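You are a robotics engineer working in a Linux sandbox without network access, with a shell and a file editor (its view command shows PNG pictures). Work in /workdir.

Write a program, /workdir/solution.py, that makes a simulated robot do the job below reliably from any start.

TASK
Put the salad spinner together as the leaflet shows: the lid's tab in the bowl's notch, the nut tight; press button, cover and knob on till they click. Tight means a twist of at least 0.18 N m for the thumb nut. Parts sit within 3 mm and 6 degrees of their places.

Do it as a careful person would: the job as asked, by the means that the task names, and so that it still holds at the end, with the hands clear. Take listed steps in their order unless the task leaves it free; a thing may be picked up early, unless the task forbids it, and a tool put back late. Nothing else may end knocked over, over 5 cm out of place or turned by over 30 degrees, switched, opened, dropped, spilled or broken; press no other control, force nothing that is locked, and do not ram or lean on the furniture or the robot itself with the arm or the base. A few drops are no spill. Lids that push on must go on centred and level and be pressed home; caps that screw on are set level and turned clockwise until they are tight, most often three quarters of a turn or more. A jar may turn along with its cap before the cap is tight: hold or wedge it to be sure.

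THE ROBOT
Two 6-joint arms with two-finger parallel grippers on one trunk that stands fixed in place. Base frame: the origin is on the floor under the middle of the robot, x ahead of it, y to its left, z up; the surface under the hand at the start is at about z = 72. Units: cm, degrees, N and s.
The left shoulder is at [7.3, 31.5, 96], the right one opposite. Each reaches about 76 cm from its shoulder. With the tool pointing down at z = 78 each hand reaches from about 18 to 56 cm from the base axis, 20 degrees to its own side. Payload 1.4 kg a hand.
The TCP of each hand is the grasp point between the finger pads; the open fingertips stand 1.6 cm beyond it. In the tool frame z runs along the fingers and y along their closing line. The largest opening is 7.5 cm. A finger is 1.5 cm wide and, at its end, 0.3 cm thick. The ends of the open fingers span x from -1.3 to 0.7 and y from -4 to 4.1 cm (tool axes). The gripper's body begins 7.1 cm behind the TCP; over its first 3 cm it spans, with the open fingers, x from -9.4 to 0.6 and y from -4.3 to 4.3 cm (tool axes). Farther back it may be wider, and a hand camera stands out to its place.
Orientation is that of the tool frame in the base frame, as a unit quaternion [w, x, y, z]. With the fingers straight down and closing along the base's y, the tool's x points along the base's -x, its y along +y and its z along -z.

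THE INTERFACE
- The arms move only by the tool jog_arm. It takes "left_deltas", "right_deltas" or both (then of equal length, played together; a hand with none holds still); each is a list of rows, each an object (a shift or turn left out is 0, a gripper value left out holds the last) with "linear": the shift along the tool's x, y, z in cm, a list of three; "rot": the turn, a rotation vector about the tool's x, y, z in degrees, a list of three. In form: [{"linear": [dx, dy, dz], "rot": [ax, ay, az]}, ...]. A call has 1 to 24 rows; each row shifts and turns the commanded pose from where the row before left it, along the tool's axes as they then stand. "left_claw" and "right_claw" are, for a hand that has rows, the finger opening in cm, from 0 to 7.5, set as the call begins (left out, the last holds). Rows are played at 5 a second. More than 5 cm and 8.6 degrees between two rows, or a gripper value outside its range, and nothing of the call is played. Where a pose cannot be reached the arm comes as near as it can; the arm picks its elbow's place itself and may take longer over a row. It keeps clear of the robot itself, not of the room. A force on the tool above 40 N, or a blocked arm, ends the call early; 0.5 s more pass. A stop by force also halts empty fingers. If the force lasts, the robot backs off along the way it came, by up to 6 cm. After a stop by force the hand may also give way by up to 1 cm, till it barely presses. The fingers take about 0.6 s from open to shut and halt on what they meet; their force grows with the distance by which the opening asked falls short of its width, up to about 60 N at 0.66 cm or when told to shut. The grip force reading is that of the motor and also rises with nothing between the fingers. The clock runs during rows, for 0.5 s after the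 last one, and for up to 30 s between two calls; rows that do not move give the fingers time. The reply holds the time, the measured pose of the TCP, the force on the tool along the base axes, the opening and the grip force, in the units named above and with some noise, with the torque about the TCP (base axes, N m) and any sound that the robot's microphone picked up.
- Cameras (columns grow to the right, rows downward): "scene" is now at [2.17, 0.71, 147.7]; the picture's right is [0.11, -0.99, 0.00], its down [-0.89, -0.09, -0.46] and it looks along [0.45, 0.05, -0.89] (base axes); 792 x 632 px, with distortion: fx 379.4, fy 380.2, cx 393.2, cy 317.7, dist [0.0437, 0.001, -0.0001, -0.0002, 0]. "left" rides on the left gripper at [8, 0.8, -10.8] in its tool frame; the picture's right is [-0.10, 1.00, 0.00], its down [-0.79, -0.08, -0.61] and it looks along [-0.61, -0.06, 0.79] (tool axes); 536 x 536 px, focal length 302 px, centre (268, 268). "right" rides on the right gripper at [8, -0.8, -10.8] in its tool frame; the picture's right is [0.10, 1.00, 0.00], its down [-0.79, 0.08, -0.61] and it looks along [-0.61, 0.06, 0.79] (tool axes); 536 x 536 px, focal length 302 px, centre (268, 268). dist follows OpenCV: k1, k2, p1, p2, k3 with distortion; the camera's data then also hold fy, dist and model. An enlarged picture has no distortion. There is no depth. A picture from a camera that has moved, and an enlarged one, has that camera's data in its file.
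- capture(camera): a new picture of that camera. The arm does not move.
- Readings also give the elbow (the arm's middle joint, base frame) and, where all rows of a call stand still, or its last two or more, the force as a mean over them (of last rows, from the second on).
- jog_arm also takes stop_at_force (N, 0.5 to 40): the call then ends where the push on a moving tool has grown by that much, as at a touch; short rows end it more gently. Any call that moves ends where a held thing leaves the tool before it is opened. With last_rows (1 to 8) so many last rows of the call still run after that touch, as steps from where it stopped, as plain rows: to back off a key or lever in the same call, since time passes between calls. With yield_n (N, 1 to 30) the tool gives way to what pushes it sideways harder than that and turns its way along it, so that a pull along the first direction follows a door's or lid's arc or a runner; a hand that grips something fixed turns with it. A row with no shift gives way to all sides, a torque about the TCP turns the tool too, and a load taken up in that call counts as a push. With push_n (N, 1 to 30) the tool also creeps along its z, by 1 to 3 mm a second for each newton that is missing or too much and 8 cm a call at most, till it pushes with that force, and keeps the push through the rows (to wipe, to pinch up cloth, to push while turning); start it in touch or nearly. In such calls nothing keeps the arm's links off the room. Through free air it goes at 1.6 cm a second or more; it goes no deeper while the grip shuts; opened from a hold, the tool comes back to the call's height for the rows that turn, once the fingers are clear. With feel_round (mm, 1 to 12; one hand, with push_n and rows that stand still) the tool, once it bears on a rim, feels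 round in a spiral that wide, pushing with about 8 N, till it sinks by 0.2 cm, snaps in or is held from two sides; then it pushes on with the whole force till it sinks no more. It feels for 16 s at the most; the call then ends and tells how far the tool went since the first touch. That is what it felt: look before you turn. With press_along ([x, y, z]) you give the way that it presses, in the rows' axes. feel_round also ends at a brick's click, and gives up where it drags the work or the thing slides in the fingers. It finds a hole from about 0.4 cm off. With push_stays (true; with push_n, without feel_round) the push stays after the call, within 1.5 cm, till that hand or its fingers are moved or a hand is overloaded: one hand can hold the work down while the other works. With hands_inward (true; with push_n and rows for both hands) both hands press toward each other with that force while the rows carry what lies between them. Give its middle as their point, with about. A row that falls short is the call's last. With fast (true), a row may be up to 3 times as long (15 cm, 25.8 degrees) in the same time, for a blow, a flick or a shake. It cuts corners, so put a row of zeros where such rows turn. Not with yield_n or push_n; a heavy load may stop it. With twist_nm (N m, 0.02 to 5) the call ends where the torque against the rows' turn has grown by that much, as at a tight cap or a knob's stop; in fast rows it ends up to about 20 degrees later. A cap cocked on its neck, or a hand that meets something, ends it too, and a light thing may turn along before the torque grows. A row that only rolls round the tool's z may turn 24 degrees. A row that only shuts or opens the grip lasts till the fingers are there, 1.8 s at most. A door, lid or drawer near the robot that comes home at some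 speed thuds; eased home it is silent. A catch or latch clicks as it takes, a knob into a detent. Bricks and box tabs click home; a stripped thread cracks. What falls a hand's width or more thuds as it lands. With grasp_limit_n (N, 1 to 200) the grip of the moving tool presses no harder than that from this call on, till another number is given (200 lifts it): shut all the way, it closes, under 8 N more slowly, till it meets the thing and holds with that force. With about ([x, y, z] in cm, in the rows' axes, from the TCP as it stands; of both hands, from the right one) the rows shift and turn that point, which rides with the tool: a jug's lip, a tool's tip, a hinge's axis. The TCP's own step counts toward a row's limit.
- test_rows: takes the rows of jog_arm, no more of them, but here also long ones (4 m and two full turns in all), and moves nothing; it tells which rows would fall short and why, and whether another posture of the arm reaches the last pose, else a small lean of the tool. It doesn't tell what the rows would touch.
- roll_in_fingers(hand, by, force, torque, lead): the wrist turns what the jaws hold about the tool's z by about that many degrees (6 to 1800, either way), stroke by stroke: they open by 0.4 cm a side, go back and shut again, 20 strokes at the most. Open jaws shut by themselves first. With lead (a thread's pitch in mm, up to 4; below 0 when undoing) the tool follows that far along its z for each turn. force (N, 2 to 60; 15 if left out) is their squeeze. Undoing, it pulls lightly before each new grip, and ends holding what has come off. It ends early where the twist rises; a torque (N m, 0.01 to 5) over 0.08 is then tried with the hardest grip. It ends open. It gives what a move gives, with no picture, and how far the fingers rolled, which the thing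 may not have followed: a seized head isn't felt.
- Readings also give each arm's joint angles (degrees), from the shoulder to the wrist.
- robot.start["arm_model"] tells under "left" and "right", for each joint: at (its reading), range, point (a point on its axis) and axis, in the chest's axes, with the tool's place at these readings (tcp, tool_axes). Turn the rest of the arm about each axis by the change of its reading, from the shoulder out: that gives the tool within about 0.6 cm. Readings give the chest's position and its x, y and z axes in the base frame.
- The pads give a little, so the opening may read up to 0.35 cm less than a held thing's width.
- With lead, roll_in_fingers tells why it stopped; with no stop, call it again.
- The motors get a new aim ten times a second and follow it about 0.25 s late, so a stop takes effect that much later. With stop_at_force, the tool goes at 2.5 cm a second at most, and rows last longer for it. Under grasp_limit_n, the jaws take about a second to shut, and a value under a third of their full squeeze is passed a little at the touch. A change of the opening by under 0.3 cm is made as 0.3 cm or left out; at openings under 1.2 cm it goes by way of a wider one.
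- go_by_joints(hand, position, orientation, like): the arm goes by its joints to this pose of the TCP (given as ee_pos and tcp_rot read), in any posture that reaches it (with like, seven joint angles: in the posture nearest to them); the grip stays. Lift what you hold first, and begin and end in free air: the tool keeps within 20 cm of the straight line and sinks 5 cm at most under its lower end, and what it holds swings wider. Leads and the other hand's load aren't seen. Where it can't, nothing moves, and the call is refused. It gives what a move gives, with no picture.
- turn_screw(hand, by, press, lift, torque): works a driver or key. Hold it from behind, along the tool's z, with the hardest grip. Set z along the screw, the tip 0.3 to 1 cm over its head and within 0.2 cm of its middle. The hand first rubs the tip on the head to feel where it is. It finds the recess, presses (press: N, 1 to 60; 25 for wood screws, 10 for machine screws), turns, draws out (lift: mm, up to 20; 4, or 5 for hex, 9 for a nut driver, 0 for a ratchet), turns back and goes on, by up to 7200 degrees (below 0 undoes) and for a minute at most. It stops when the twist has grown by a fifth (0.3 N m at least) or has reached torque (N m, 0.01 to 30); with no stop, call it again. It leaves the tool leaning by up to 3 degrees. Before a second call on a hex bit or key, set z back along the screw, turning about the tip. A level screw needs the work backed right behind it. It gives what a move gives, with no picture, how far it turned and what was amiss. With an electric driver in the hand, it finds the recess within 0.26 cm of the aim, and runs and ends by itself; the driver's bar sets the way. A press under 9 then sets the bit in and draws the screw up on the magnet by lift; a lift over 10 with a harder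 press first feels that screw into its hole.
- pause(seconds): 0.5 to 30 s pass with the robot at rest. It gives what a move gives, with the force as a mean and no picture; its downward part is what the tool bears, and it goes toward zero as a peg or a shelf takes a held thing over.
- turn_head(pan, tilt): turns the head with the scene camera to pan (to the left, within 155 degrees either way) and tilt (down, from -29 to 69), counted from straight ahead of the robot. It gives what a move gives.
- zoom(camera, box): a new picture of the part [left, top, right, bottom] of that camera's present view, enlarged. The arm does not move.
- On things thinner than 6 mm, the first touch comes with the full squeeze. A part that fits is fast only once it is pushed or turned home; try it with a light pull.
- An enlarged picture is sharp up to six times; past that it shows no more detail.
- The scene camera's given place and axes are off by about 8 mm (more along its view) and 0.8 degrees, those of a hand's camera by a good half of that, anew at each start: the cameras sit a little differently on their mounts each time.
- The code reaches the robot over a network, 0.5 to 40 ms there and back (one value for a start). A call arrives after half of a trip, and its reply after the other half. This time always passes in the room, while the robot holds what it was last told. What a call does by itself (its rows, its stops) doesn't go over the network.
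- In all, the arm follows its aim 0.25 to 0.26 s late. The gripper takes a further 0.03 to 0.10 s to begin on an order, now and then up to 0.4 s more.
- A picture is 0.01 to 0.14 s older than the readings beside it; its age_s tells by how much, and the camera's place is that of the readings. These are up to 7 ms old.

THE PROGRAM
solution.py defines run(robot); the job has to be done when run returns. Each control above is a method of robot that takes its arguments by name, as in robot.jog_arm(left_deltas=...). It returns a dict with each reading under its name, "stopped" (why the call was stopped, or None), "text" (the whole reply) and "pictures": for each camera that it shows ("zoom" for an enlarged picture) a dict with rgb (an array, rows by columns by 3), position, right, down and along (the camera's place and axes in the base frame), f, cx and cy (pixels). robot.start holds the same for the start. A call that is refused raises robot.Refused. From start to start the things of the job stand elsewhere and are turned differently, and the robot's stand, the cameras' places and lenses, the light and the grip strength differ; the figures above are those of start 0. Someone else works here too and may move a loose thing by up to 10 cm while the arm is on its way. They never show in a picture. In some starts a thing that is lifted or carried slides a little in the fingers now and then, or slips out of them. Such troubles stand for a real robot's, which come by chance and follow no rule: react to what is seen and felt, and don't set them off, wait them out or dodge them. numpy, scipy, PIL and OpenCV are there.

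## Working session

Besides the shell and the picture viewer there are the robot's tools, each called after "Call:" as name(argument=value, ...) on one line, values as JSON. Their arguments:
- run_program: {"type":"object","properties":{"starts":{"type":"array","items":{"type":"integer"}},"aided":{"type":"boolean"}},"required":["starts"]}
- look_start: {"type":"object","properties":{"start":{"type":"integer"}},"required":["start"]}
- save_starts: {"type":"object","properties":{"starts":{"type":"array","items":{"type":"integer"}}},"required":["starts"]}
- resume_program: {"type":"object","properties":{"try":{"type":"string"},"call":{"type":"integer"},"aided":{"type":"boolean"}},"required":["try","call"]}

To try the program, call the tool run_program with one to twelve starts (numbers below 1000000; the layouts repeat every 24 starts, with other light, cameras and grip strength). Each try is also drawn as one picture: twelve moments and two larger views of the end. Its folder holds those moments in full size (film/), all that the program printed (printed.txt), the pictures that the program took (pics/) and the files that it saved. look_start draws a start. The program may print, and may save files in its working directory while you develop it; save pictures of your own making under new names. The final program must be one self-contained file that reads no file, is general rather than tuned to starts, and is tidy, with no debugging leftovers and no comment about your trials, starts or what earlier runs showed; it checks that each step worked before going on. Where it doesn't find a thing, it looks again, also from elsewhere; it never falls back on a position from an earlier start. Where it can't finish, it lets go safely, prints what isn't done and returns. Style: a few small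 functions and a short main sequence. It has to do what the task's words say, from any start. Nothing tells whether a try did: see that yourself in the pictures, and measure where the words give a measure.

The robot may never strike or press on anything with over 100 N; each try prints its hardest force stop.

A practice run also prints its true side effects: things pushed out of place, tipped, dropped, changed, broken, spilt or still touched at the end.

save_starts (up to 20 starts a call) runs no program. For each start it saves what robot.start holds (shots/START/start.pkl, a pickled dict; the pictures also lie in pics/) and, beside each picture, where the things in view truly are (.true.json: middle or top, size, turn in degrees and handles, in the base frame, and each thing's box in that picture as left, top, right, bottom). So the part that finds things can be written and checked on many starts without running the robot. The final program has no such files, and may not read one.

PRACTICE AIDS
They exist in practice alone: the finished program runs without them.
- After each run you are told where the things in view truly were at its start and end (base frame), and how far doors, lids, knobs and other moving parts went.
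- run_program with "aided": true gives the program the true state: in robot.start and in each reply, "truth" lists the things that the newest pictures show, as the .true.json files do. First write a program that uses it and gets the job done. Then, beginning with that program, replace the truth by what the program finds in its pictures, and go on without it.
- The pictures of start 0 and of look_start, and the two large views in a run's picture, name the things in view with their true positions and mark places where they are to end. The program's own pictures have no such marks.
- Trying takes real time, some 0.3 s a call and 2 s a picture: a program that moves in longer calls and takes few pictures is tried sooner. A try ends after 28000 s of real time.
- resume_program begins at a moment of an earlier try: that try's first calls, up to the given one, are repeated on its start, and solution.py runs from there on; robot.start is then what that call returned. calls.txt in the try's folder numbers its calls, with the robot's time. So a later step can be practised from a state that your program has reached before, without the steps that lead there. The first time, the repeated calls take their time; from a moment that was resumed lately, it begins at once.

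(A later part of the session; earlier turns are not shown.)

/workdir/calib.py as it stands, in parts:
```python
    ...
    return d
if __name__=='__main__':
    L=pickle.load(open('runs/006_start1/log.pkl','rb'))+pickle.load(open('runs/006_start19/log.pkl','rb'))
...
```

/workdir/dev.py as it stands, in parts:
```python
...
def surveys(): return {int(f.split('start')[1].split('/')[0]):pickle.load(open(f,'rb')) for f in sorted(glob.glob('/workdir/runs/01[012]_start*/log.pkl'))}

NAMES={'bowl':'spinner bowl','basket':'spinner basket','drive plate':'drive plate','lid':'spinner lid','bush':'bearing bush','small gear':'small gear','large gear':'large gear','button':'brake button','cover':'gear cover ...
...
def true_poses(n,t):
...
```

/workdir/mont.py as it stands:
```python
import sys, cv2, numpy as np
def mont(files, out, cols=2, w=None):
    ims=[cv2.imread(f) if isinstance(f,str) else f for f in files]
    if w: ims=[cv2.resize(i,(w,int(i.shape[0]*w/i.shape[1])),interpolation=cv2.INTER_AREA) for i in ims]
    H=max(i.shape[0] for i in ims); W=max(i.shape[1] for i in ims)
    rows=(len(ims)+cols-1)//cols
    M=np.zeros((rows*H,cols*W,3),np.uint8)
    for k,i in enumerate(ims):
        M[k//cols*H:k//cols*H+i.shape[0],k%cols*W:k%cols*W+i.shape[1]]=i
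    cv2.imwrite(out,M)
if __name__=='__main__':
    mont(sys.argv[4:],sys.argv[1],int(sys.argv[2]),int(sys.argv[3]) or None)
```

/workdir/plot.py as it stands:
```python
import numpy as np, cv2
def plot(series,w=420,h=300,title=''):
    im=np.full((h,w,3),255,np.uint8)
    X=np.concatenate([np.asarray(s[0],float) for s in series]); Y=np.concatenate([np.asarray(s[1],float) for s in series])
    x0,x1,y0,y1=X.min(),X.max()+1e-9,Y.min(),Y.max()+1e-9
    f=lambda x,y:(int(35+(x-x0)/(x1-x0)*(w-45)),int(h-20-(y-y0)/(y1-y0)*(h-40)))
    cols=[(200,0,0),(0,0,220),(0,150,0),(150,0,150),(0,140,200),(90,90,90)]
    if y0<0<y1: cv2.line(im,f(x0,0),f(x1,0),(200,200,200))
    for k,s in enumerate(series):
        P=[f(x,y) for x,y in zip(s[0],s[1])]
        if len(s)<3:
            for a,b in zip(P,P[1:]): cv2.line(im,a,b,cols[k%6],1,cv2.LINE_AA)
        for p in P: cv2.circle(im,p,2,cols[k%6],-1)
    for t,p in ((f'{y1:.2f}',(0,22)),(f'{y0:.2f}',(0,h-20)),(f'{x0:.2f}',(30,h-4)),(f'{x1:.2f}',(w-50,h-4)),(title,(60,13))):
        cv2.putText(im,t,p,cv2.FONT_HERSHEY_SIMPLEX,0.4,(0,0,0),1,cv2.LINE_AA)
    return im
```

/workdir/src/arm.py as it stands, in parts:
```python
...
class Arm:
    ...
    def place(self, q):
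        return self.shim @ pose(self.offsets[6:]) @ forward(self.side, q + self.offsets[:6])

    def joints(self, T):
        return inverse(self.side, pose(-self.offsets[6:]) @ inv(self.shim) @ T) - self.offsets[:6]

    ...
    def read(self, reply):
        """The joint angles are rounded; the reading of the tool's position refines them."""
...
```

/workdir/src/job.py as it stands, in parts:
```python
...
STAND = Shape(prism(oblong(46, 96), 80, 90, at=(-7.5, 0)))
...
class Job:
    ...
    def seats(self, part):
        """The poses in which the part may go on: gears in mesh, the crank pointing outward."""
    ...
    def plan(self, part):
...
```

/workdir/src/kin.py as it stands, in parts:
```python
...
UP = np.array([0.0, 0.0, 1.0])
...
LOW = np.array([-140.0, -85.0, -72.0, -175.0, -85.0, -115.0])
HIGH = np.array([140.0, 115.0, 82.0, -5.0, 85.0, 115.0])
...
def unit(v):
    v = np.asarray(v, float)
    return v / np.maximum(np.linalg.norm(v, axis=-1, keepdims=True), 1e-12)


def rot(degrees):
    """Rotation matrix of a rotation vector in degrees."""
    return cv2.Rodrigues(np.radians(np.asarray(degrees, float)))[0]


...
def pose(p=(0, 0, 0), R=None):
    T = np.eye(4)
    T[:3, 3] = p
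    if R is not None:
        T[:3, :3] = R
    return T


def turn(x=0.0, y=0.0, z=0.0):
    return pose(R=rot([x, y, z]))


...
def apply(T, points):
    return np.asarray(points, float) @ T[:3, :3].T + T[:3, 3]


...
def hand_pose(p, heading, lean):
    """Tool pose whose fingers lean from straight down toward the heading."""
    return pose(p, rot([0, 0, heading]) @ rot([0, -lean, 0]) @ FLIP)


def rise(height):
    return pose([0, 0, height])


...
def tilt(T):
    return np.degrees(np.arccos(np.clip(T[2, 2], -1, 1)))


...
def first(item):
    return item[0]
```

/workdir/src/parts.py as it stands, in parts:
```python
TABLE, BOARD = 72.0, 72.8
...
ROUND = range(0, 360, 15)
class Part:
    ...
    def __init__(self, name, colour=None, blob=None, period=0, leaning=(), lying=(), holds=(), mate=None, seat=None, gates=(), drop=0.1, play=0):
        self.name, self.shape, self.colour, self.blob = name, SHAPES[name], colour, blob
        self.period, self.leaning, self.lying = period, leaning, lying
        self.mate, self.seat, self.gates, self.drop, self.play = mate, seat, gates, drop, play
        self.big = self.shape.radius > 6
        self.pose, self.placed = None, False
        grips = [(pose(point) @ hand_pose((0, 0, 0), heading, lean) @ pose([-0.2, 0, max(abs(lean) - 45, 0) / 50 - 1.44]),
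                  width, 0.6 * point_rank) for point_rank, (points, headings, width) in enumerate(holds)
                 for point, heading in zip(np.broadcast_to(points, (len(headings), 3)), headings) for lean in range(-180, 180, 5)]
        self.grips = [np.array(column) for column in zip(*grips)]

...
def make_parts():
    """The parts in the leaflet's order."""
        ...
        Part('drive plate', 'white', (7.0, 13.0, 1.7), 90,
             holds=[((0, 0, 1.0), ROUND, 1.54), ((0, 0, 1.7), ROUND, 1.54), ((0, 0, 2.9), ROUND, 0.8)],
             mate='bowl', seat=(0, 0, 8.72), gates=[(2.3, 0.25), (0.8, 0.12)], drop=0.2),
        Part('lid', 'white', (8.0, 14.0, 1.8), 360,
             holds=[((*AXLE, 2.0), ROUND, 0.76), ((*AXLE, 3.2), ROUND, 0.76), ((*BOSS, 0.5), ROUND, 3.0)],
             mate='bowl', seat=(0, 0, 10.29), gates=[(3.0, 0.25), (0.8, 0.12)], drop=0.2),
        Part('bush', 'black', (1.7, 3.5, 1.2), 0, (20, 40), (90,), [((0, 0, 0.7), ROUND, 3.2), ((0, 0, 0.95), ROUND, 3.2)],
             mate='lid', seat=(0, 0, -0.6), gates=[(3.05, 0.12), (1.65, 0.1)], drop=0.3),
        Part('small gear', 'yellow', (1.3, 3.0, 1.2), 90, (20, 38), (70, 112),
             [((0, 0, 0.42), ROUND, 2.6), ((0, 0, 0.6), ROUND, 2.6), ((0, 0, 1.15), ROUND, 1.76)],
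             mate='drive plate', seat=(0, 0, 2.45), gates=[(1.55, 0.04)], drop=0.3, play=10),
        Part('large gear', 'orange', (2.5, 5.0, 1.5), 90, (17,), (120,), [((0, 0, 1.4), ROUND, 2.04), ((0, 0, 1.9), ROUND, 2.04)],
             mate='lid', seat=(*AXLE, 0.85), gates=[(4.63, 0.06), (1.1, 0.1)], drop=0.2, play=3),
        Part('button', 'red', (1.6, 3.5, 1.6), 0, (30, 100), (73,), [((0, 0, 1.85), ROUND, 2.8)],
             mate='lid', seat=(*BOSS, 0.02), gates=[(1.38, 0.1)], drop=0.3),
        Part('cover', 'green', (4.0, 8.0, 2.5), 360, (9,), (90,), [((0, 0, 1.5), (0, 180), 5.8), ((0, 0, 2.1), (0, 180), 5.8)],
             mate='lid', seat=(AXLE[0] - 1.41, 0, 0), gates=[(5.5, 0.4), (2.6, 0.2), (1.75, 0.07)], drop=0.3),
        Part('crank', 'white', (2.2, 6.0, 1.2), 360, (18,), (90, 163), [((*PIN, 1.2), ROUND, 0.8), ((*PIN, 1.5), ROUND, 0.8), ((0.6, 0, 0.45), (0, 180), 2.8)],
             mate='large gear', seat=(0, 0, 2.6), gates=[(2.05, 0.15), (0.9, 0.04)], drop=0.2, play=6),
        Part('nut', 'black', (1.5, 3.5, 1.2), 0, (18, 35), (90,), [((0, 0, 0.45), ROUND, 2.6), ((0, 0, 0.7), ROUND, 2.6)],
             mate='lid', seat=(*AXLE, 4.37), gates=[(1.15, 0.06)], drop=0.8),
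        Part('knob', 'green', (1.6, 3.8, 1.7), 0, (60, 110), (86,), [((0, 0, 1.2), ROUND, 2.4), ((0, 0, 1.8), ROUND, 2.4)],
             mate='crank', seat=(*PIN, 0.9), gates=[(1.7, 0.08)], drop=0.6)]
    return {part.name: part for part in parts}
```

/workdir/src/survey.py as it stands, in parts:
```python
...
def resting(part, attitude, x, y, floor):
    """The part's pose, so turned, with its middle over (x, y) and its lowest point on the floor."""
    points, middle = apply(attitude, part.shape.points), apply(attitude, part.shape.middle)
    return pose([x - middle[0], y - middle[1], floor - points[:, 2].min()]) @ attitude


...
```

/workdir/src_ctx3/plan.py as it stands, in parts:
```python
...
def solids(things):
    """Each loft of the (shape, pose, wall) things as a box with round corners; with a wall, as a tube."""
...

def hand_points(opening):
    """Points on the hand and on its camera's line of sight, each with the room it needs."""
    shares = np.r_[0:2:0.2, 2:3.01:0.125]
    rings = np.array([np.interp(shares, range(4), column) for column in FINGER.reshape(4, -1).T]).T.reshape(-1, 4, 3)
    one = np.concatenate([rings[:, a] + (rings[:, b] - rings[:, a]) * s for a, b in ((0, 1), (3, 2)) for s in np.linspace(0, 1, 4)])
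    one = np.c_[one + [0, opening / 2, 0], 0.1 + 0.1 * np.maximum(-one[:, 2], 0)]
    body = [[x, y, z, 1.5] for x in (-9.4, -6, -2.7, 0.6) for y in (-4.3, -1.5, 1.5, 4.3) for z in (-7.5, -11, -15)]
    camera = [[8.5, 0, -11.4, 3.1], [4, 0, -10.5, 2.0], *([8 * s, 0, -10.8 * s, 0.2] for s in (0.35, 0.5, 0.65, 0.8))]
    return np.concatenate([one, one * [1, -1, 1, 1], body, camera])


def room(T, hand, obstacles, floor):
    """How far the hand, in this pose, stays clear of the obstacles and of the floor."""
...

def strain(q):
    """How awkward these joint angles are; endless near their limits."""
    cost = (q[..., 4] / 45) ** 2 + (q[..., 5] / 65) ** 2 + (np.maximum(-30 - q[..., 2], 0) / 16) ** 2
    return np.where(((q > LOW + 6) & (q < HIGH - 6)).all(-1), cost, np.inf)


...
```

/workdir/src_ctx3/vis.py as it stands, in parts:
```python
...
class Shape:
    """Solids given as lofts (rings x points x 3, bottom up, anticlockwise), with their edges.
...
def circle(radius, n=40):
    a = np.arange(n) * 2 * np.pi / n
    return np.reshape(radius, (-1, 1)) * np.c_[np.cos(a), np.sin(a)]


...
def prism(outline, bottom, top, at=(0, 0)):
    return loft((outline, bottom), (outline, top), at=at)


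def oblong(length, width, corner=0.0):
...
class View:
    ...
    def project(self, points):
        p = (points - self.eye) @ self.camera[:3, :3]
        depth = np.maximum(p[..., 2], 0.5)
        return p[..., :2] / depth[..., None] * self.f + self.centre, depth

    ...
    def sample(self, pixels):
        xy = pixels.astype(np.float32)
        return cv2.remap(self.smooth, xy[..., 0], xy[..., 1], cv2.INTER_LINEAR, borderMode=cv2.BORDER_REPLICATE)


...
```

View /workdir/v/a.png

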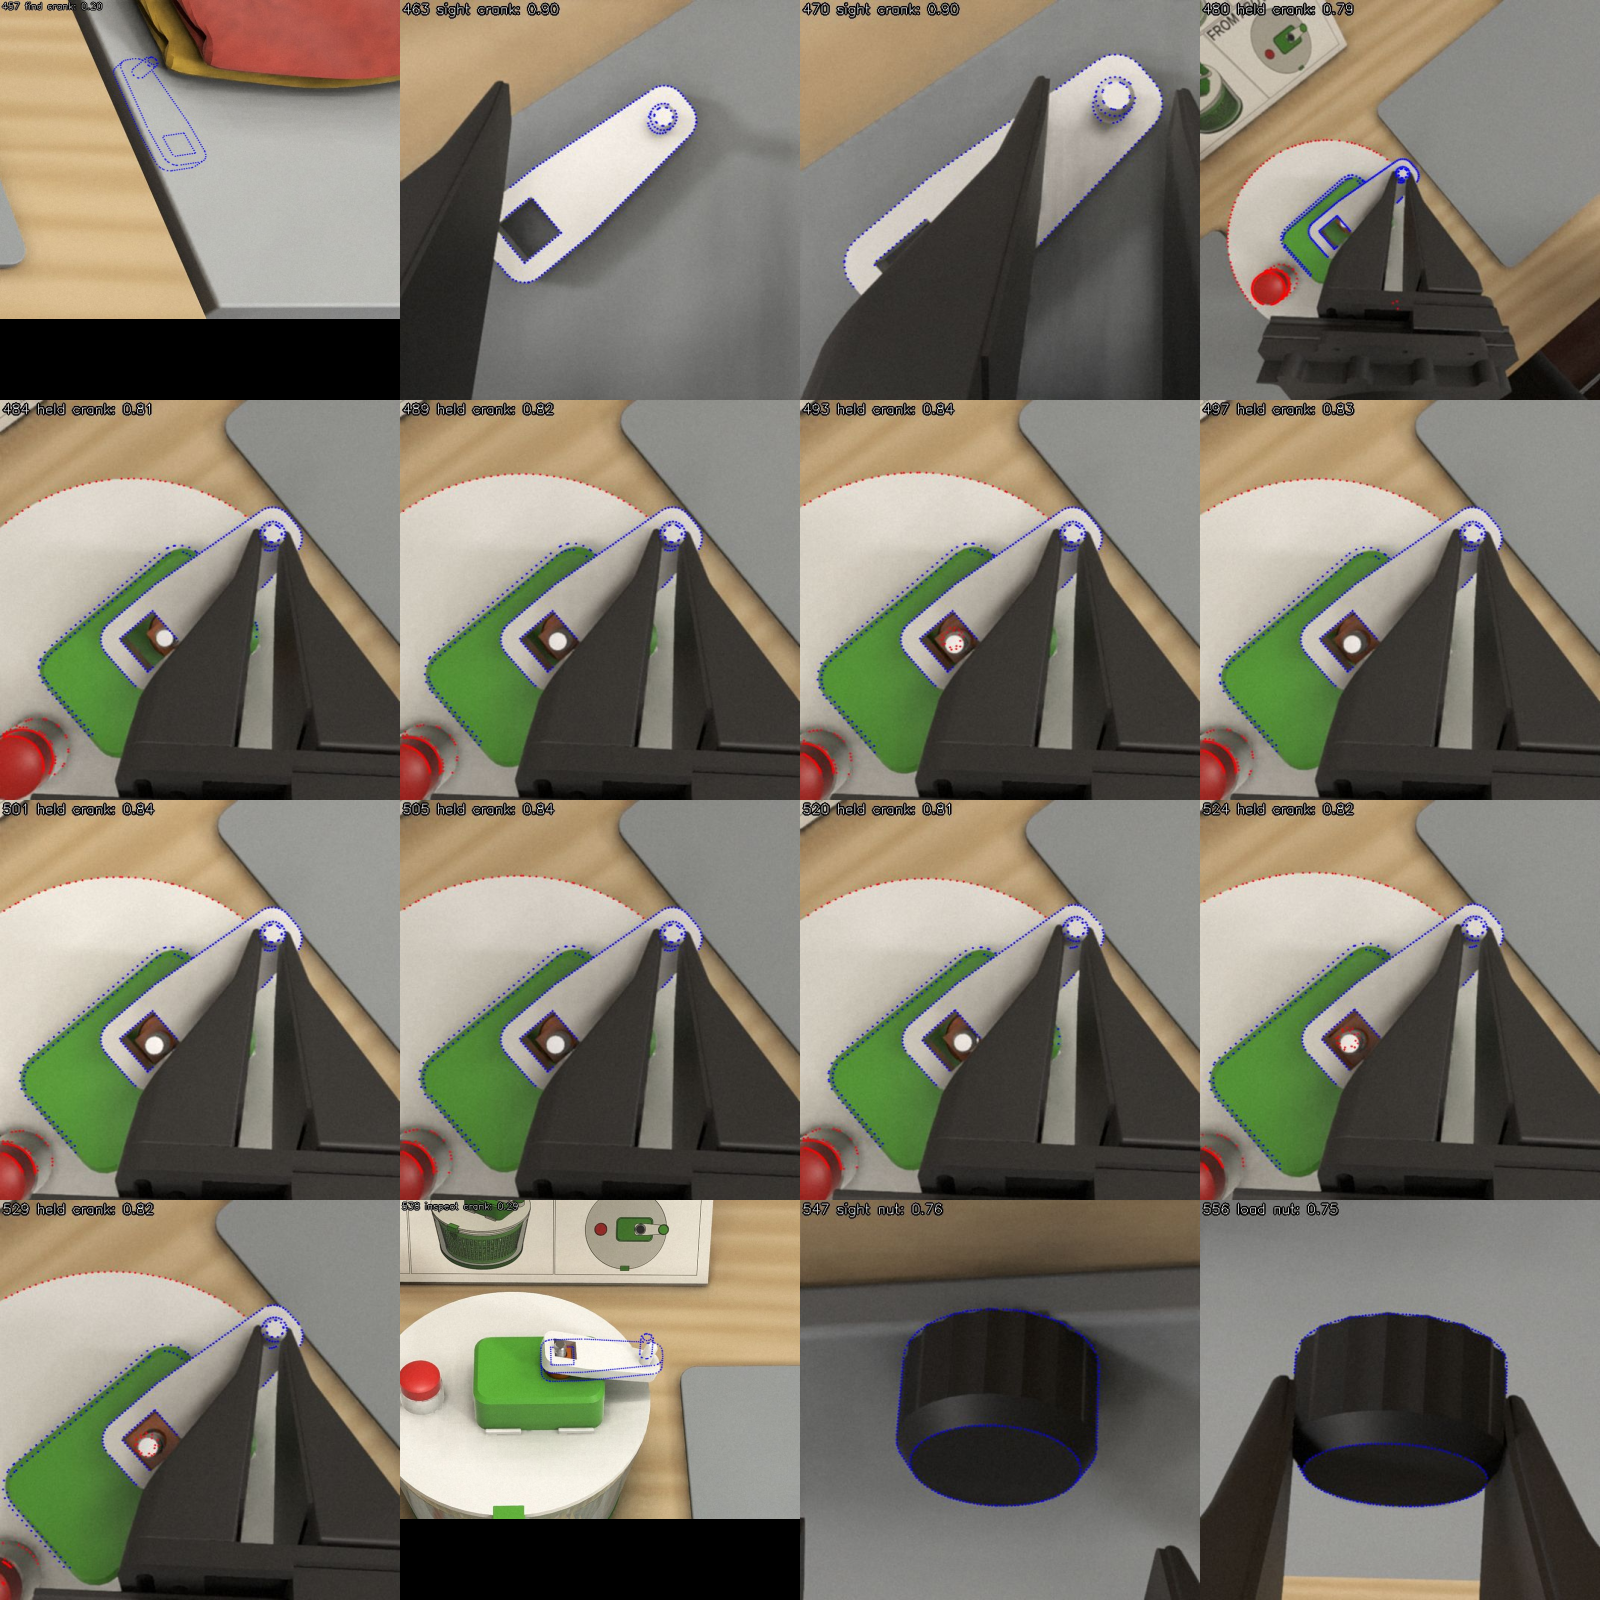

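```bash
cd /workdir
python - <<'E'
s=open('src/plan.py').read()
a=s.index("def strain(q):")
s=s[:a]+'''def awkwardness(arm, T):
    """What it costs to hold the tool in these poses; endless near the joints' limits."""
    q, slope = arm.joints(T), T[..., 2, 2]
    cost = (q[..., 4] / 45) ** 2 + (q[..., 5] / 65) ** 2 + (np.maximum(-30 - q[..., 2], 0) / 16) ** 2 + 9 * np.maximum(0.8 + slope, 0) ** 2
    return np.where(((q > LOW + 6) & (q < HIGH - 6)).all(-1) & (slope < -0.3), cost, np.inf)


def cheapest(costs, limit):
    """The indices of the costs under the limit, cheapest first."""
    under = np.nonzero(costs < limit)
    return np.transpose(under)[np.argsort(costs[under])]


def free_spots(view, part, others):
    """For either side and the middle, a place near the robot where the table looks bare and even."""
    spots, reach = [], part.shape.radius + 1.5
    disc = np.concatenate([np.c_[circle(r, 30), np.zeros(30)] for r in np.linspace(0.3, reach, 8)])
    for wish in ((35, 25), (35, 0), (35, -25)):
        places = np.mgrid[-5:13:1.5, -13:13.1:1.5, :1].reshape(3, -1).T + [*wish, BOARD]
        colours = np.log(view.sample(view.project(places[:, None] + disc)[0]) + 10)
        colours -= 0.7 * colours.mean(2, keepdims=True)
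        uneven = np.linalg.norm(colours - np.median(colours, axis=1, keepdims=True), axis=2).max(1)
        gaps = np.min([np.linalg.norm((places - apply(other.pose, other.shape.middle))[:, :2], axis=1) - other.shape.radius for other in others], axis=0)
        costs = 30 * np.maximum(uneven - 0.1, 0) + np.linalg.norm(places[:, :2] - wish, axis=1) / 8 + np.maximum(reach + 5 - gaps, 0) / 2
        spots.append((costs.min(), places[costs.argmin()]))
    return [spot for cost, spot in spots if cost < max(3, min(spots, key=first)[0] + 0.5)]


class Move:
    """A way to take a part from its start to a goal: to its seat if it goes home, else to a spot on the table."""

    def __init__(self, cost, arm, grip, width, start, goal, home):
        self.cost, self.arm, self.grip, self.width = cost, arm, grip, width
        self.start, self.goal, self.home = start, goal, home


class Planner:
    """Chooses the least awkward way to move a part, with room for the hand at both ends."""

    def __init__(self, arms, part, seats, obstacles):
        self.arms, self.part, self.seats, self.obstacles = arms, part, np.array(seats), obstacles
        self.grips, self.widths, self.ranks = part.grips
        self.around, self.known = solids(obstacles), {}
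        self.seating = self.holding(self.seats[:, None] @ self.grips)

    def holding(self, poses):
        return np.array([awkwardness(arm, poses) for arm in self.arms])

    def squeeze(self, T, opening, things, floor):
        """What it costs that the hand has little room."""
        gap = room(T, hand_points(min(opening, 7.5)), things, floor)
        return np.inf if gap < 0 else 3 * max(0.15 - gap, 0)

    def taking(self, start):
        """The squeeze, by grip, of taking the part from this pose."""
        things = solids(self.obstacles + [(self.part.shape, start, None)] * (self.part.name != 'basket'))
        on_edge = min(abs(tilt(start) - flat) for flat in (0, 180, *self.part.lying)) > 4
        floor = apply(start, self.part.shape.points)[:, 2].min() + 0.6 * on_edge
        return lambda k: self.squeeze(start @ self.grips[k], self.widths[k] + 1.4, things, floor)

    def leaving(self, a, k):
        """The cost of the best seat for this arm and grip, and that seat."""
        best = np.inf, None
        for s, in cheapest(self.seating[a, :, k], self.seating[a, :, k].min() + 1):
            T = rise(self.part.drop) @ self.seats[s] @ self.grips[k]
            key = (np.round(T, 2) + 0.0).tobytes(), self.widths[k]
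            if key not in self.known:
                self.known[key] = 0 if self.part.name == 'basket' else self.squeeze(T, self.widths[k] + 0.7, self.around, TABLE)
            best = min(best, (self.seating[a, s, k] + self.known[key], self.seats[s]), key=first)
        return best

    def direct(self, start, limit=np.inf):
        """The best move from the start to a seat, or None if it would cost more than the limit."""
        costs, taking, best = self.holding(start @ self.grips) + self.ranks, self.taking(start), None
        bounds = costs + self.seating.min(1)
        for a, k in cheapest(bounds, limit):
            if bounds[a, k] >= limit:
                break
            cost, seat = self.leaving(a, k)
            if cost + costs[a, k] < limit and (cost := cost + costs[a, k] + taking(k)) < limit:
                limit, best = cost, Move(cost, self.arms[a], self.grips[k], self.widths[k], start, seat, True)
        return best

    def detour(self, start, spots, limit):
        """The best move to one of the spots, counting what is left to do from there."""
        part, taking, best, seen = self.part, self.taking(start), None, set()
        costs = self.holding(start @ self.grips) + self.ranks
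        for k in np.nonzero(costs.min(0) < limit)[0]:
            costs[:, k] += taking(k)
        usable = np.nonzero(costs.min(0) < limit)[0]
        hands = np.array([hand_pose(spot + 2 * UP, heading, lean) for spot in spots for heading in ROUND for lean in range(-50, 51, 10)])
        turns = hands[:, None, :3, :3] @ self.grips[usable, :3, :3].transpose(0, 2, 1)
        tilts = np.degrees(np.arccos(np.clip(turns[..., 2, 2], -1, 1)))
        rests = np.where(tilts < 45, 0, part.lying[0] if part.lying and part.period < 360 else 0)
        bounds = costs[:, None, usable] + self.holding(hands)[..., None] + 1.5 + np.where(abs(tilts - rests) < 21, ((tilts - rests) / 14) ** 2, np.inf)
        headings = np.degrees(np.where(rests, np.arctan2(turns[..., 1, 2], turns[..., 0, 2]), np.arctan2(turns[..., 1, 0], turns[..., 0, 0])))
        kinds = np.round(headings % np.where(rests, 360, part.period or 1) / 20)
        for a, h, u in cheapest(bounds, limit):
            kind, k = (*hands[h, :2, 3], rests[h, u], kinds[h, u]), usable[u]
            if bounds[a, h, u] >= limit or kind in seen:
                continue
            goal = resting(part, pose(R=turns[h, u]), *hands[h, :2, 3], BOARD)
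            cost = bounds[a, h, u] + self.squeeze(goal @ self.grips[k], self.widths[k] + 1.2, self.around, BOARD)
            if cost < limit:
                seen.add(kind)
                settled = pose(R=rot(unit(np.cross(UP, goal[:3, 2])) * (rests[h, u] - tilts[h, u]))) @ goal
                later = self.direct(resting(part, settled, *hands[h, :2, 3], BOARD), min(limit - cost, 6))
                cost += later.cost if later else 6 + rests[h, u] / 60
            if cost < limit:
                limit, best = cost, Move(cost, self.arms[a], self.grips[k], self.widths[k], start, goal, False)
        return best
'''
s=s.replace("def hand_points(opening):","@functools.cache\ndef hand_points(opening):")
open('src/plan.py','w').write(s)
s=open('src/parts.py').read()
a=s.index("        grips = [(pose(point)"); b=s.index("        self.grips = ")
s=s[:a]+'''        grips = [(pose(point) @ hand_pose((0, 0, 0), heading, lean) @ pose([-0.2, 0, np.interp(abs(lean), (45, 65, 115, 135), (0, 0.55, 0.55, 0.1)) - 1.44]),
                  width, 0.6 * rank) for rank, (points, headings, width) in enumerate(holds)
                 for point, heading in zip(np.broadcast_to(points, (len(headings), 3)), headings) for lean in range(-180, 180, 5)]
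        if name == 'knob':
            grips += [(pose(self.shape.middle) @ turn(z=spin) @ turn(x=side) @ pose([0, 0, 1.0]) @ turn(x=180), 3.3, 0.6)
                      for spin in range(0, 360, 10) for side in (90, -90)]
            grips += [(grip @ turn(z=180), width, rank) for grip, width, rank in grips[-72:]]
'''+s[b:]
s=s.replace("(20, 38), (70, 112),","(20, 38), (90, 70, 112),")
s=s.replace("gates=[(2.05, 0.15), (0.9, 0.04)], drop=0.2,","gates=[(2.05, 0.15), (0.9, 0.04)], drop=0.05,")
open('src/parts.py','w').write(s)
E
sed -n 1,200p an19.py 2>/dev/null | head -5; grep -l best_move *.py; python - <<'E'
import pickle
d=pickle.load(open('/workdir/runs/010_start0/log.pkl','rb')) if __import__('os').path.exists('/workdir/runs/010_start0/log.pkl') else None
print(d.keys(), [ (t['name'],t['centre'],t['size'],t.get('yaw')) for t in d['truth'] if 'board' in t['name']], d['truth'][0])
E
```

```text
an8.py
solution.pyTraceback (most recent call last):
  File "<stdin>", line 3, in <module>
TypeError: string indices must be integers, not 'str'
```

```bash
cd /workdir; python - <<'E'
s=open('src/parts.py').read()
a=s.index("            grips += [(pose(self.shape.middle)"); b=s.index("        self.grips = ")
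s=s[:a]+'''            grips += [(pose(self.shape.middle) @ turn(z=spin) @ turn(x=side) @ hand_pose((0, 0, 1), 0, 0), 3.3, 0.6)
                      for spin in range(0, 360, 10) for side in (90, -90)]
'''+s[b:]
open('src/parts.py','w').write(s)
E
cat an8.py; python -c "
from dev import *
S=surveys(); d=S[0]; print(d.keys()); print(type(d['truth']), str(d['truth'])[:600]); print(d['table'].keys())"
```

```text
from dev import *
import dev; dev._src('models','parts','survey','arm','plan'); from dev import *
S=surveys(); K={**pickle.load(open('v/keep0.pkl','rb')),**pickle.load(open('v/keep12.pkl','rb'))}
class A(Arm):
    def __init__(s,side): s.side=side; s.offsets=np.zeros(9)
arms=[A('left'),A('right')]; P=make_parts(); STAND=(Shape(prism(oblong(46,96),80,90,at=(-7.5,0))),np.eye(4),None)
def desc(m,start):
    if not m: return '--'
    G=start@m.grip; return '%s%d/%d:%.0f'%(m.arm.side[0],np.degrees(np.arccos(-G[2,2]))*np.sign(-G[2,0]),np.degrees(np.arccos(-m.grip[2,2])),m.cost)
t0=time.time()
for k in sorted(S):
    for n,p in P.items():
        t=S[k]['truth'][NAMES[n]]; T=K[k,n][0].copy(); mid=apply(T,p.shape.middle if n!='crank' else (2.6,0,1.3))
        if n=='bowl': p.pose=pose([55,round((T[1,3]-3)/5)*5+3,72])@turn(z=-90)
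        elif not t['tilt']: p.pose=true_poses(n,t)[0]
        else: p.pose=pose(t['centre']-mid)@T
    line=''
    for n,p in list(P.items())[1:]:
        obs=[(q.shape,q.pose,0.5 if q.name in('bowl','basket') else None) for q in P.values() if q is not p]+[STAND]
        seat=P['bowl'].pose@pose(p.seat); goals=[seat@turn(z=a) for a in range(0,360,30 if n=='drive plate' else p.period or 15)]
        m=best_move(arms,p,p.pose,goals,obs); line+='%-11s'%desc(m,p.pose); p.pose=seat
    print('%2d y%3d'%(k,P['bowl'].pose[1,3]),line)
print(time.time()-t0)
dict_keys(['wide', 'truth', 'zooms', 'start', 'table'])
<class 'dict'> {'spinner basket': {'name': 'spinner basket', 'centre': [58.3, -13.9, 76.5], 'size': [16.9, 16.9, 7.4], 'yaw': -86.0, 'tilt': 0, 'foot_top_z': [72.8, 80.2]}, 'drive plate': {'name': 'drive plate', 'centre': [57.7, -37.8, 75.2], 'size': [16.9, 16.9, 4.9], 'yaw': 83.0, 'tilt': 0, 'foot_top_z': [72.8, 77.7]}, 'spinner lid': {'name': 'spinner lid', 'centre': [56.4, 30.5, 76.0], 'size': [19.4, 19.8, 6.5], 'yaw': -94.0, 'tilt': 0, 'foot_top_z': [72.8, 79.3]}, 'bearing bush': {'name': 'bearing bush', 'centre': [38.3, 24.2, 73.5], 'size': [3.2, 3.2, 1.4], 'yaw': 130.0, 'tilt': 0, 'foot_top_z': [72.8, 
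dict_keys(['position', 'right', 'down', 'along', 'f', 'cx', 'cy', 'age_s', 'rgb'])
```

```bash
cd /workdir; nproc; cat > an23.py <<'E'
from dev import *
import sys
from multiprocessing import Pool
S=surveys(); K={**pickle.load(open('v/keep0.pkl','rb')),**pickle.load(open('v/keep12.pkl','rb'))}
class A(Arm):
    def __init__(s,side): s.side=side; s.offsets=np.zeros(9); s.shim=np.eye(4)
arms=[A('left'),A('right')]; P=make_parts(); STAND=(Shape(prism(oblong(46,96),80,90,at=(-7.5,0))),np.eye(4),None)
def lean(G): return np.degrees(np.arccos(-G[2,2]))*np.sign(G[2,0]*-1)
def desc(m): return '%s%d/%d'%(m.arm.side[0],lean(m.start@m.grip),lean(m.goal@m.grip))
def layout(k):
    t0=time.time()
    for n,p in P.items():
        t=S[k]['truth'][NAMES[n]]; T=K[k,n][0].copy(); mid=apply(T,p.shape.middle if n!='crank' else (2.6,0,1.3))
        if n=='bowl': p.pose=pose([55,round((T[1,3]-3)/5)*5+3,72])@turn(z=-90)
        elif not t['tilt']: p.pose=true_poses(n,t)[0]
        else: p.pose=pose(t['centre']-mid)@T
    line=''
    for n,p in list(P.items())[1:]:
        obs=[(q.shape,q.pose,0.5 if q.name in('bowl','basket') else None) for q in P.values() if q is not p]+[STAND]
        seat=P[p.mate].pose@pose(p.seat); goals=[seat@turn(z=a) for a in range(0,360,30 if n=='drive plate' else p.period or 15)]
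        pl=Planner(arms,p,goals,obs); start=p.pose; txt=''
        for it in range(4):
            m=pl.direct(start); c0=m.cost if m else np.inf
            if c0>3 and not p.big: m=pl.detour(start,[np.array([35,y,72.8]) for y in (25,0,-25)],min(c0,20)) or m
            if not m: txt+='--'; break
            if m.home: txt+='%s:%.1f'%(desc(m),m.cost); break
            txt+=desc(m)+'(%.0f)>'%c0; t=tilt(m.goal); rest=0 if t<45 else p.lying[0]
            start=resting(p,pose(R=rot(unit(np.cross(UP,m.goal[:3,2]))*(rest-t)))@m.goal,*apply(m.goal,p.shape.middle)[:2],72.8)
        if not m or m.cost>2 or '>' in txt: line+=' %s=%s'%(n.replace(' ','')[:6],txt)
        p.pose=seat
    return '%2d y%3d %3.0fs'%(k,P['bowl'].pose[1,3],time.time()-t0)+line
if __name__=='__main__':
    with Pool(4) as pool:
        for l in pool.map(layout,sorted(S)): print(l)
E
OMP_NUM_THREADS=1 python an23.py
```

```text
2
 0 y  8   3s cover=l45/45:4.0 knob=l42/-40(5)>l34/35:0.0
 1 y  3   5s cover=l45/45:2.5 crank=r0/0(5)>l40/40:0.7 knob=l47/-40(inf)>r39/40:0.0
 2 y  3   6s bush=l2/-29(4)>l29/29:0.2 cover=l10/10(inf)>r50/50:2.5 crank=r30/29:2.9 knob=l-2/0(4)>l-36/50:0.2
 3 y -2   7s smallg=l5/-19(6)>l35/35:0.1 cover=r-30/-29:4.4 crank=r0/0(4)>r25/25:0.7 knob=l43/-40(inf)>r40/40:0.0
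 4 y -7   4s cover=r-19/-19:3.0 knob=l18/19(inf)>l-30/54:0.5
 5 y  3   7s bush=l5/-29(4)>l29/29:0.2 cover=l45/45:2.5 crank=r19/0(5)>l40/40:0.7 knob=l-32/54:3.1
 6 y -2   3s cover=r-25/-29:3.6 crank=r25/25:2.4 knob=l45/-40(inf)>r39/40:0.0
 7 y-12   3s cover=r-17/-14:2.8 nut=r46/15:2.4 knob=l38/40(inf)>r-41/45:0.7
 8 y-12   3s lid=l54/54:2.5 cover=l40/40(inf)>r-24/-25:2.9 knob=l38/40(inf)>r-41/45:0.7
 9 y  8   6s cover=l40/40:3.2 crank=r0/0(inf)>l35/35:1.0 knob=l19/19(inf)>l-36/50:0.2
10 y -2  11s bush=l-3/-29(inf)>l35/35:0.3 button=-- cover=l13/10(6)>l50/50:3.0 crank=r0/0(3)>r25/25:0.6 knob=l45/-40(inf)>r39/40:0.0
11 y -2   4s cover=r-20/-19(5)>r45/45:2.2 crank=r0/0(4)>r25/25:0.7 knob=l-37/50:2.6
12 y  8   9s smallg=l-12/10(inf)>l-35/54:0.5 cover=l-29/-29:3.9 crank=r0/0(8)>l35/35:1.0 knob=l20/-19(inf)>l-36/50:1.3
13 y -2   6s cover=r-33/-29:4.8 crank=r0/0(3)>r25/25:0.7 nut=r21/-10(3)>r29/29:0.0 knob=l7/9(inf)>l-36/50:0.2
14 y-12   4s cover=r-17/-25:2.5 knob=l38/40(inf)>r-41/45:0.7
15 y-12   8s bush=l11/-29(4)>r40/40:0.5 largeg=l50/50:2.2 button=-- cover=r-21/-19:3.4 crank=r-4/-4:3.4 knob=l42/40(inf)>r-41/45:0.7
16 y  3   3s cover=l46/45:4.1 knob=l-27/59:2.7
17 y -2   4s cover=r-22/-29(4)>r45/45:2.2 nut=r24/-10(4)>r29/29:0.0 knob=l43/-40(inf)>r40/40:0.0
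18 y -2   6s smallg=l18/-19(6)>l35/35:0.1 cover=r40/40:3.8 crank=r10/0(3)>r25/25:0.8 knob=l46/-40(inf)>r39/40:0.0
19 y -7   4s bush=l34/10(inf)>l40/40:0.3 cover=r38/35:4.0 crank=r0/0(4)>r19/19:1.0 nut=r18/-10(3)>r24/25:0.0 knob=l20/19(inf)>l-30/54:0.5
20 y -7   3s drivep=r50/50:2.3 cover=r-40/-40:6.0 nut=r17/-10(3)>r24/25:0.0 knob=l-32/54:2.8
21 y  8   4s cover=l-25/-25:4.2 crank=r0/0(6)>r35/35:1.0 knob=l-32/54:3.5
22 y  3   3s cover=r50/50:2.8 nut=r16/-10(4)>r34/35:0.0 knob=l40/40(9)>r-36/50:0.3
23 y  3   5s bush=l1/-29(4)>l29/29:0.2 cover=l-19/-19(inf)>r50/50:2.7 crank=r0/0(4)>r29/29:0.9 knob=l21/40(4)>r-36/50:0.3
```

```bash
cd /workdir; python - <<'E'
s=open('src/plan.py').read()
s=s.replace("""        rests = np.where(tilts < 45, 0, part.lying[0] if part.lying and part.period < 360 else 0)
        bounds = costs[:, None, usable] + self.holding(hands)[..., None] + 1.5 + np.where(abs(tilts - rests) < 21, ((tilts - rests) / 14) ** 2, np.inf)
""","""        rests = np.where(tilts < 45, 0, part.lying[0] if part.lying and part.period < 360 else 0)
        slack = abs(tilts - np.where(rests, 85, 0))
        bounds = costs[:, None, usable] + self.holding(hands)[..., None] + 1.5 + np.where(slack < 21, (slack / 14) ** 2, np.inf)
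""")
s=s.replace("self.seating = self.holding(self.seats[:, None] @ self.grips)","self.seating = 1.6 * self.holding(self.seats[:, None] @ self.grips)")
s=s.replace("min(limit - cost, 6))","min(limit - cost, 7))").replace("else 6 + rests","else 7 + rests")
open('src/plan.py','w').write(s)
E
OMP_NUM_THREADS=1 python an23.py
```

```text
 0 y  8   3s cover=l45/45:5.3 knob=l42/-40(8)>l34/35:0.0
 1 y  3   6s cover=l45/45:3.9 crank=r0/0(7)>l40/40:0.8 knob=l47/-40(inf)>r39/40:0.0
 2 y  3   8s bush=l2/-29(6)>l29/29:0.3 cover=l10/10(inf)>r50/50:3.9 crank=r0/0(3)>l40/40:0.8 knob=l-2/0(4)>l-36/50:0.4
 3 y -2   7s smallg=l5/-19(8)>l35/35:0.1 cover=l30/29(6)>r45/45:4.0 crank=r0/0(5)>r25/25:0.8 knob=l43/-40(inf)>r40/40:0.1
 4 y -7   3s cover=r-19/-19:4.8 knob=l18/19(inf)>l-30/54:0.9
 5 y  3   8s bush=l5/-29(6)>l29/29:0.3 cover=l45/45:3.9 crank=r19/0(6)>l40/40:0.8 knob=l21/-20(3)>l-36/50:0.8
 6 y -2   3s cover=r-25/-29:5.6 crank=r25/25:2.6 knob=l45/-40(inf)>r39/40:0.1
 7 y-12   6s cover=r-17/-14:4.4 nut=r21/-10(3)>r24/25:0.0 knob=l38/40(inf)>r-41/45:0.7
 8 y-12   4s lid=l40/40:2.8 largeg=l50/50:2.3 cover=l19/19(inf)>r29/29:3.8 knob=l38/40(inf)>r-41/45:0.7
 9 y  8   9s cover=l40/40:4.5 crank=r0/0(inf)>l35/35:1.1 knob=l19/19(inf)>l-36/50:0.4
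10 y -2  15s bush=l-3/-29(inf)>l35/35:0.3 button=l-35/50(inf)>l-33/40:0.1 cover=l13/10(8)>l50/50:4.7 crank=r0/0(3)>r25/25:0.5 knob=l45/-40(inf)>r39/40:0.1
11 y -2   6s cover=r-20/-19(6)>r45/45:3.5 crank=r0/0(6)>r25/25:0.8 knob=l-37/50:2.8
12 y  8   6s smallg=l-17/9(inf)>l-35/54:0.8 cover=l-29/-29:5.7 crank=r0/0(10)>l35/35:1.1 knob=l20/-19(inf)>l-36/50:1.4
13 y -2   6s cover=l33/29(7)>r45/45:4.0 crank=r0/0(4)>r25/25:0.8 nut=r21/-10(5)>r29/29:0.0 knob=l7/9(inf)>l-36/50:0.4
14 y-12   3s cover=r-17/-25:4.0 knob=l38/40(inf)>r-41/45:0.7
15 y-12  10s bush=l11/-29(4)>r40/40:0.6 largeg=l50/50:2.8 button=l-34/50(inf)>l-33/40:0.1 cover=r-21/-19:4.8 crank=r0/0(5)>r19/19:1.0 knob=l42/40(inf)>r-41/45:0.7
16 y  3   3s cover=l46/45:5.5 knob=l-27/59:3.2
17 y -2   5s cover=r-22/-29(6)>r45/45:3.5 nut=r24/-10(6)>r29/29:0.0 knob=l43/-40(inf)>r40/40:0.1
18 y -2   7s smallg=l18/-19(9)>l35/35:0.1 cover=r45/45:5.2 crank=r10/0(4)>r25/25:0.6 knob=l46/-40(inf)>r39/40:0.1
19 y -7   5s lid=l50/50:2.2 bush=l34/10(inf)>l40/40:0.3 cover=r38/35:5.3 crank=r0/0(6)>r19/19:0.8 nut=r18/-10(5)>r24/25:0.0 knob=l20/19(inf)>l-30/54:0.9
20 y -7   4s drivep=r50/50:2.4 cover=r-40/-40:7.8 nut=r17/-10(5)>r24/25:0.0 knob=l-32/54:3.1
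21 y  8   4s cover=r-13/-10(6)>l44/45:4.0 crank=r0/0(9)>r35/35:1.1 knob=l-37/50:3.7
22 y  3   3s cover=r50/50:4.2 nut=r16/-10(6)>r34/35:0.0 knob=l40/40(10)>r-36/50:0.4
23 y  3   4s bush=l1/-29(6)>l29/29:0.3 cover=l-19/-19(inf)>r50/50:4.1 crank=r0/0(6)>r29/29:1.1 knob=l21/40(5)>r-36/50:0.4
```

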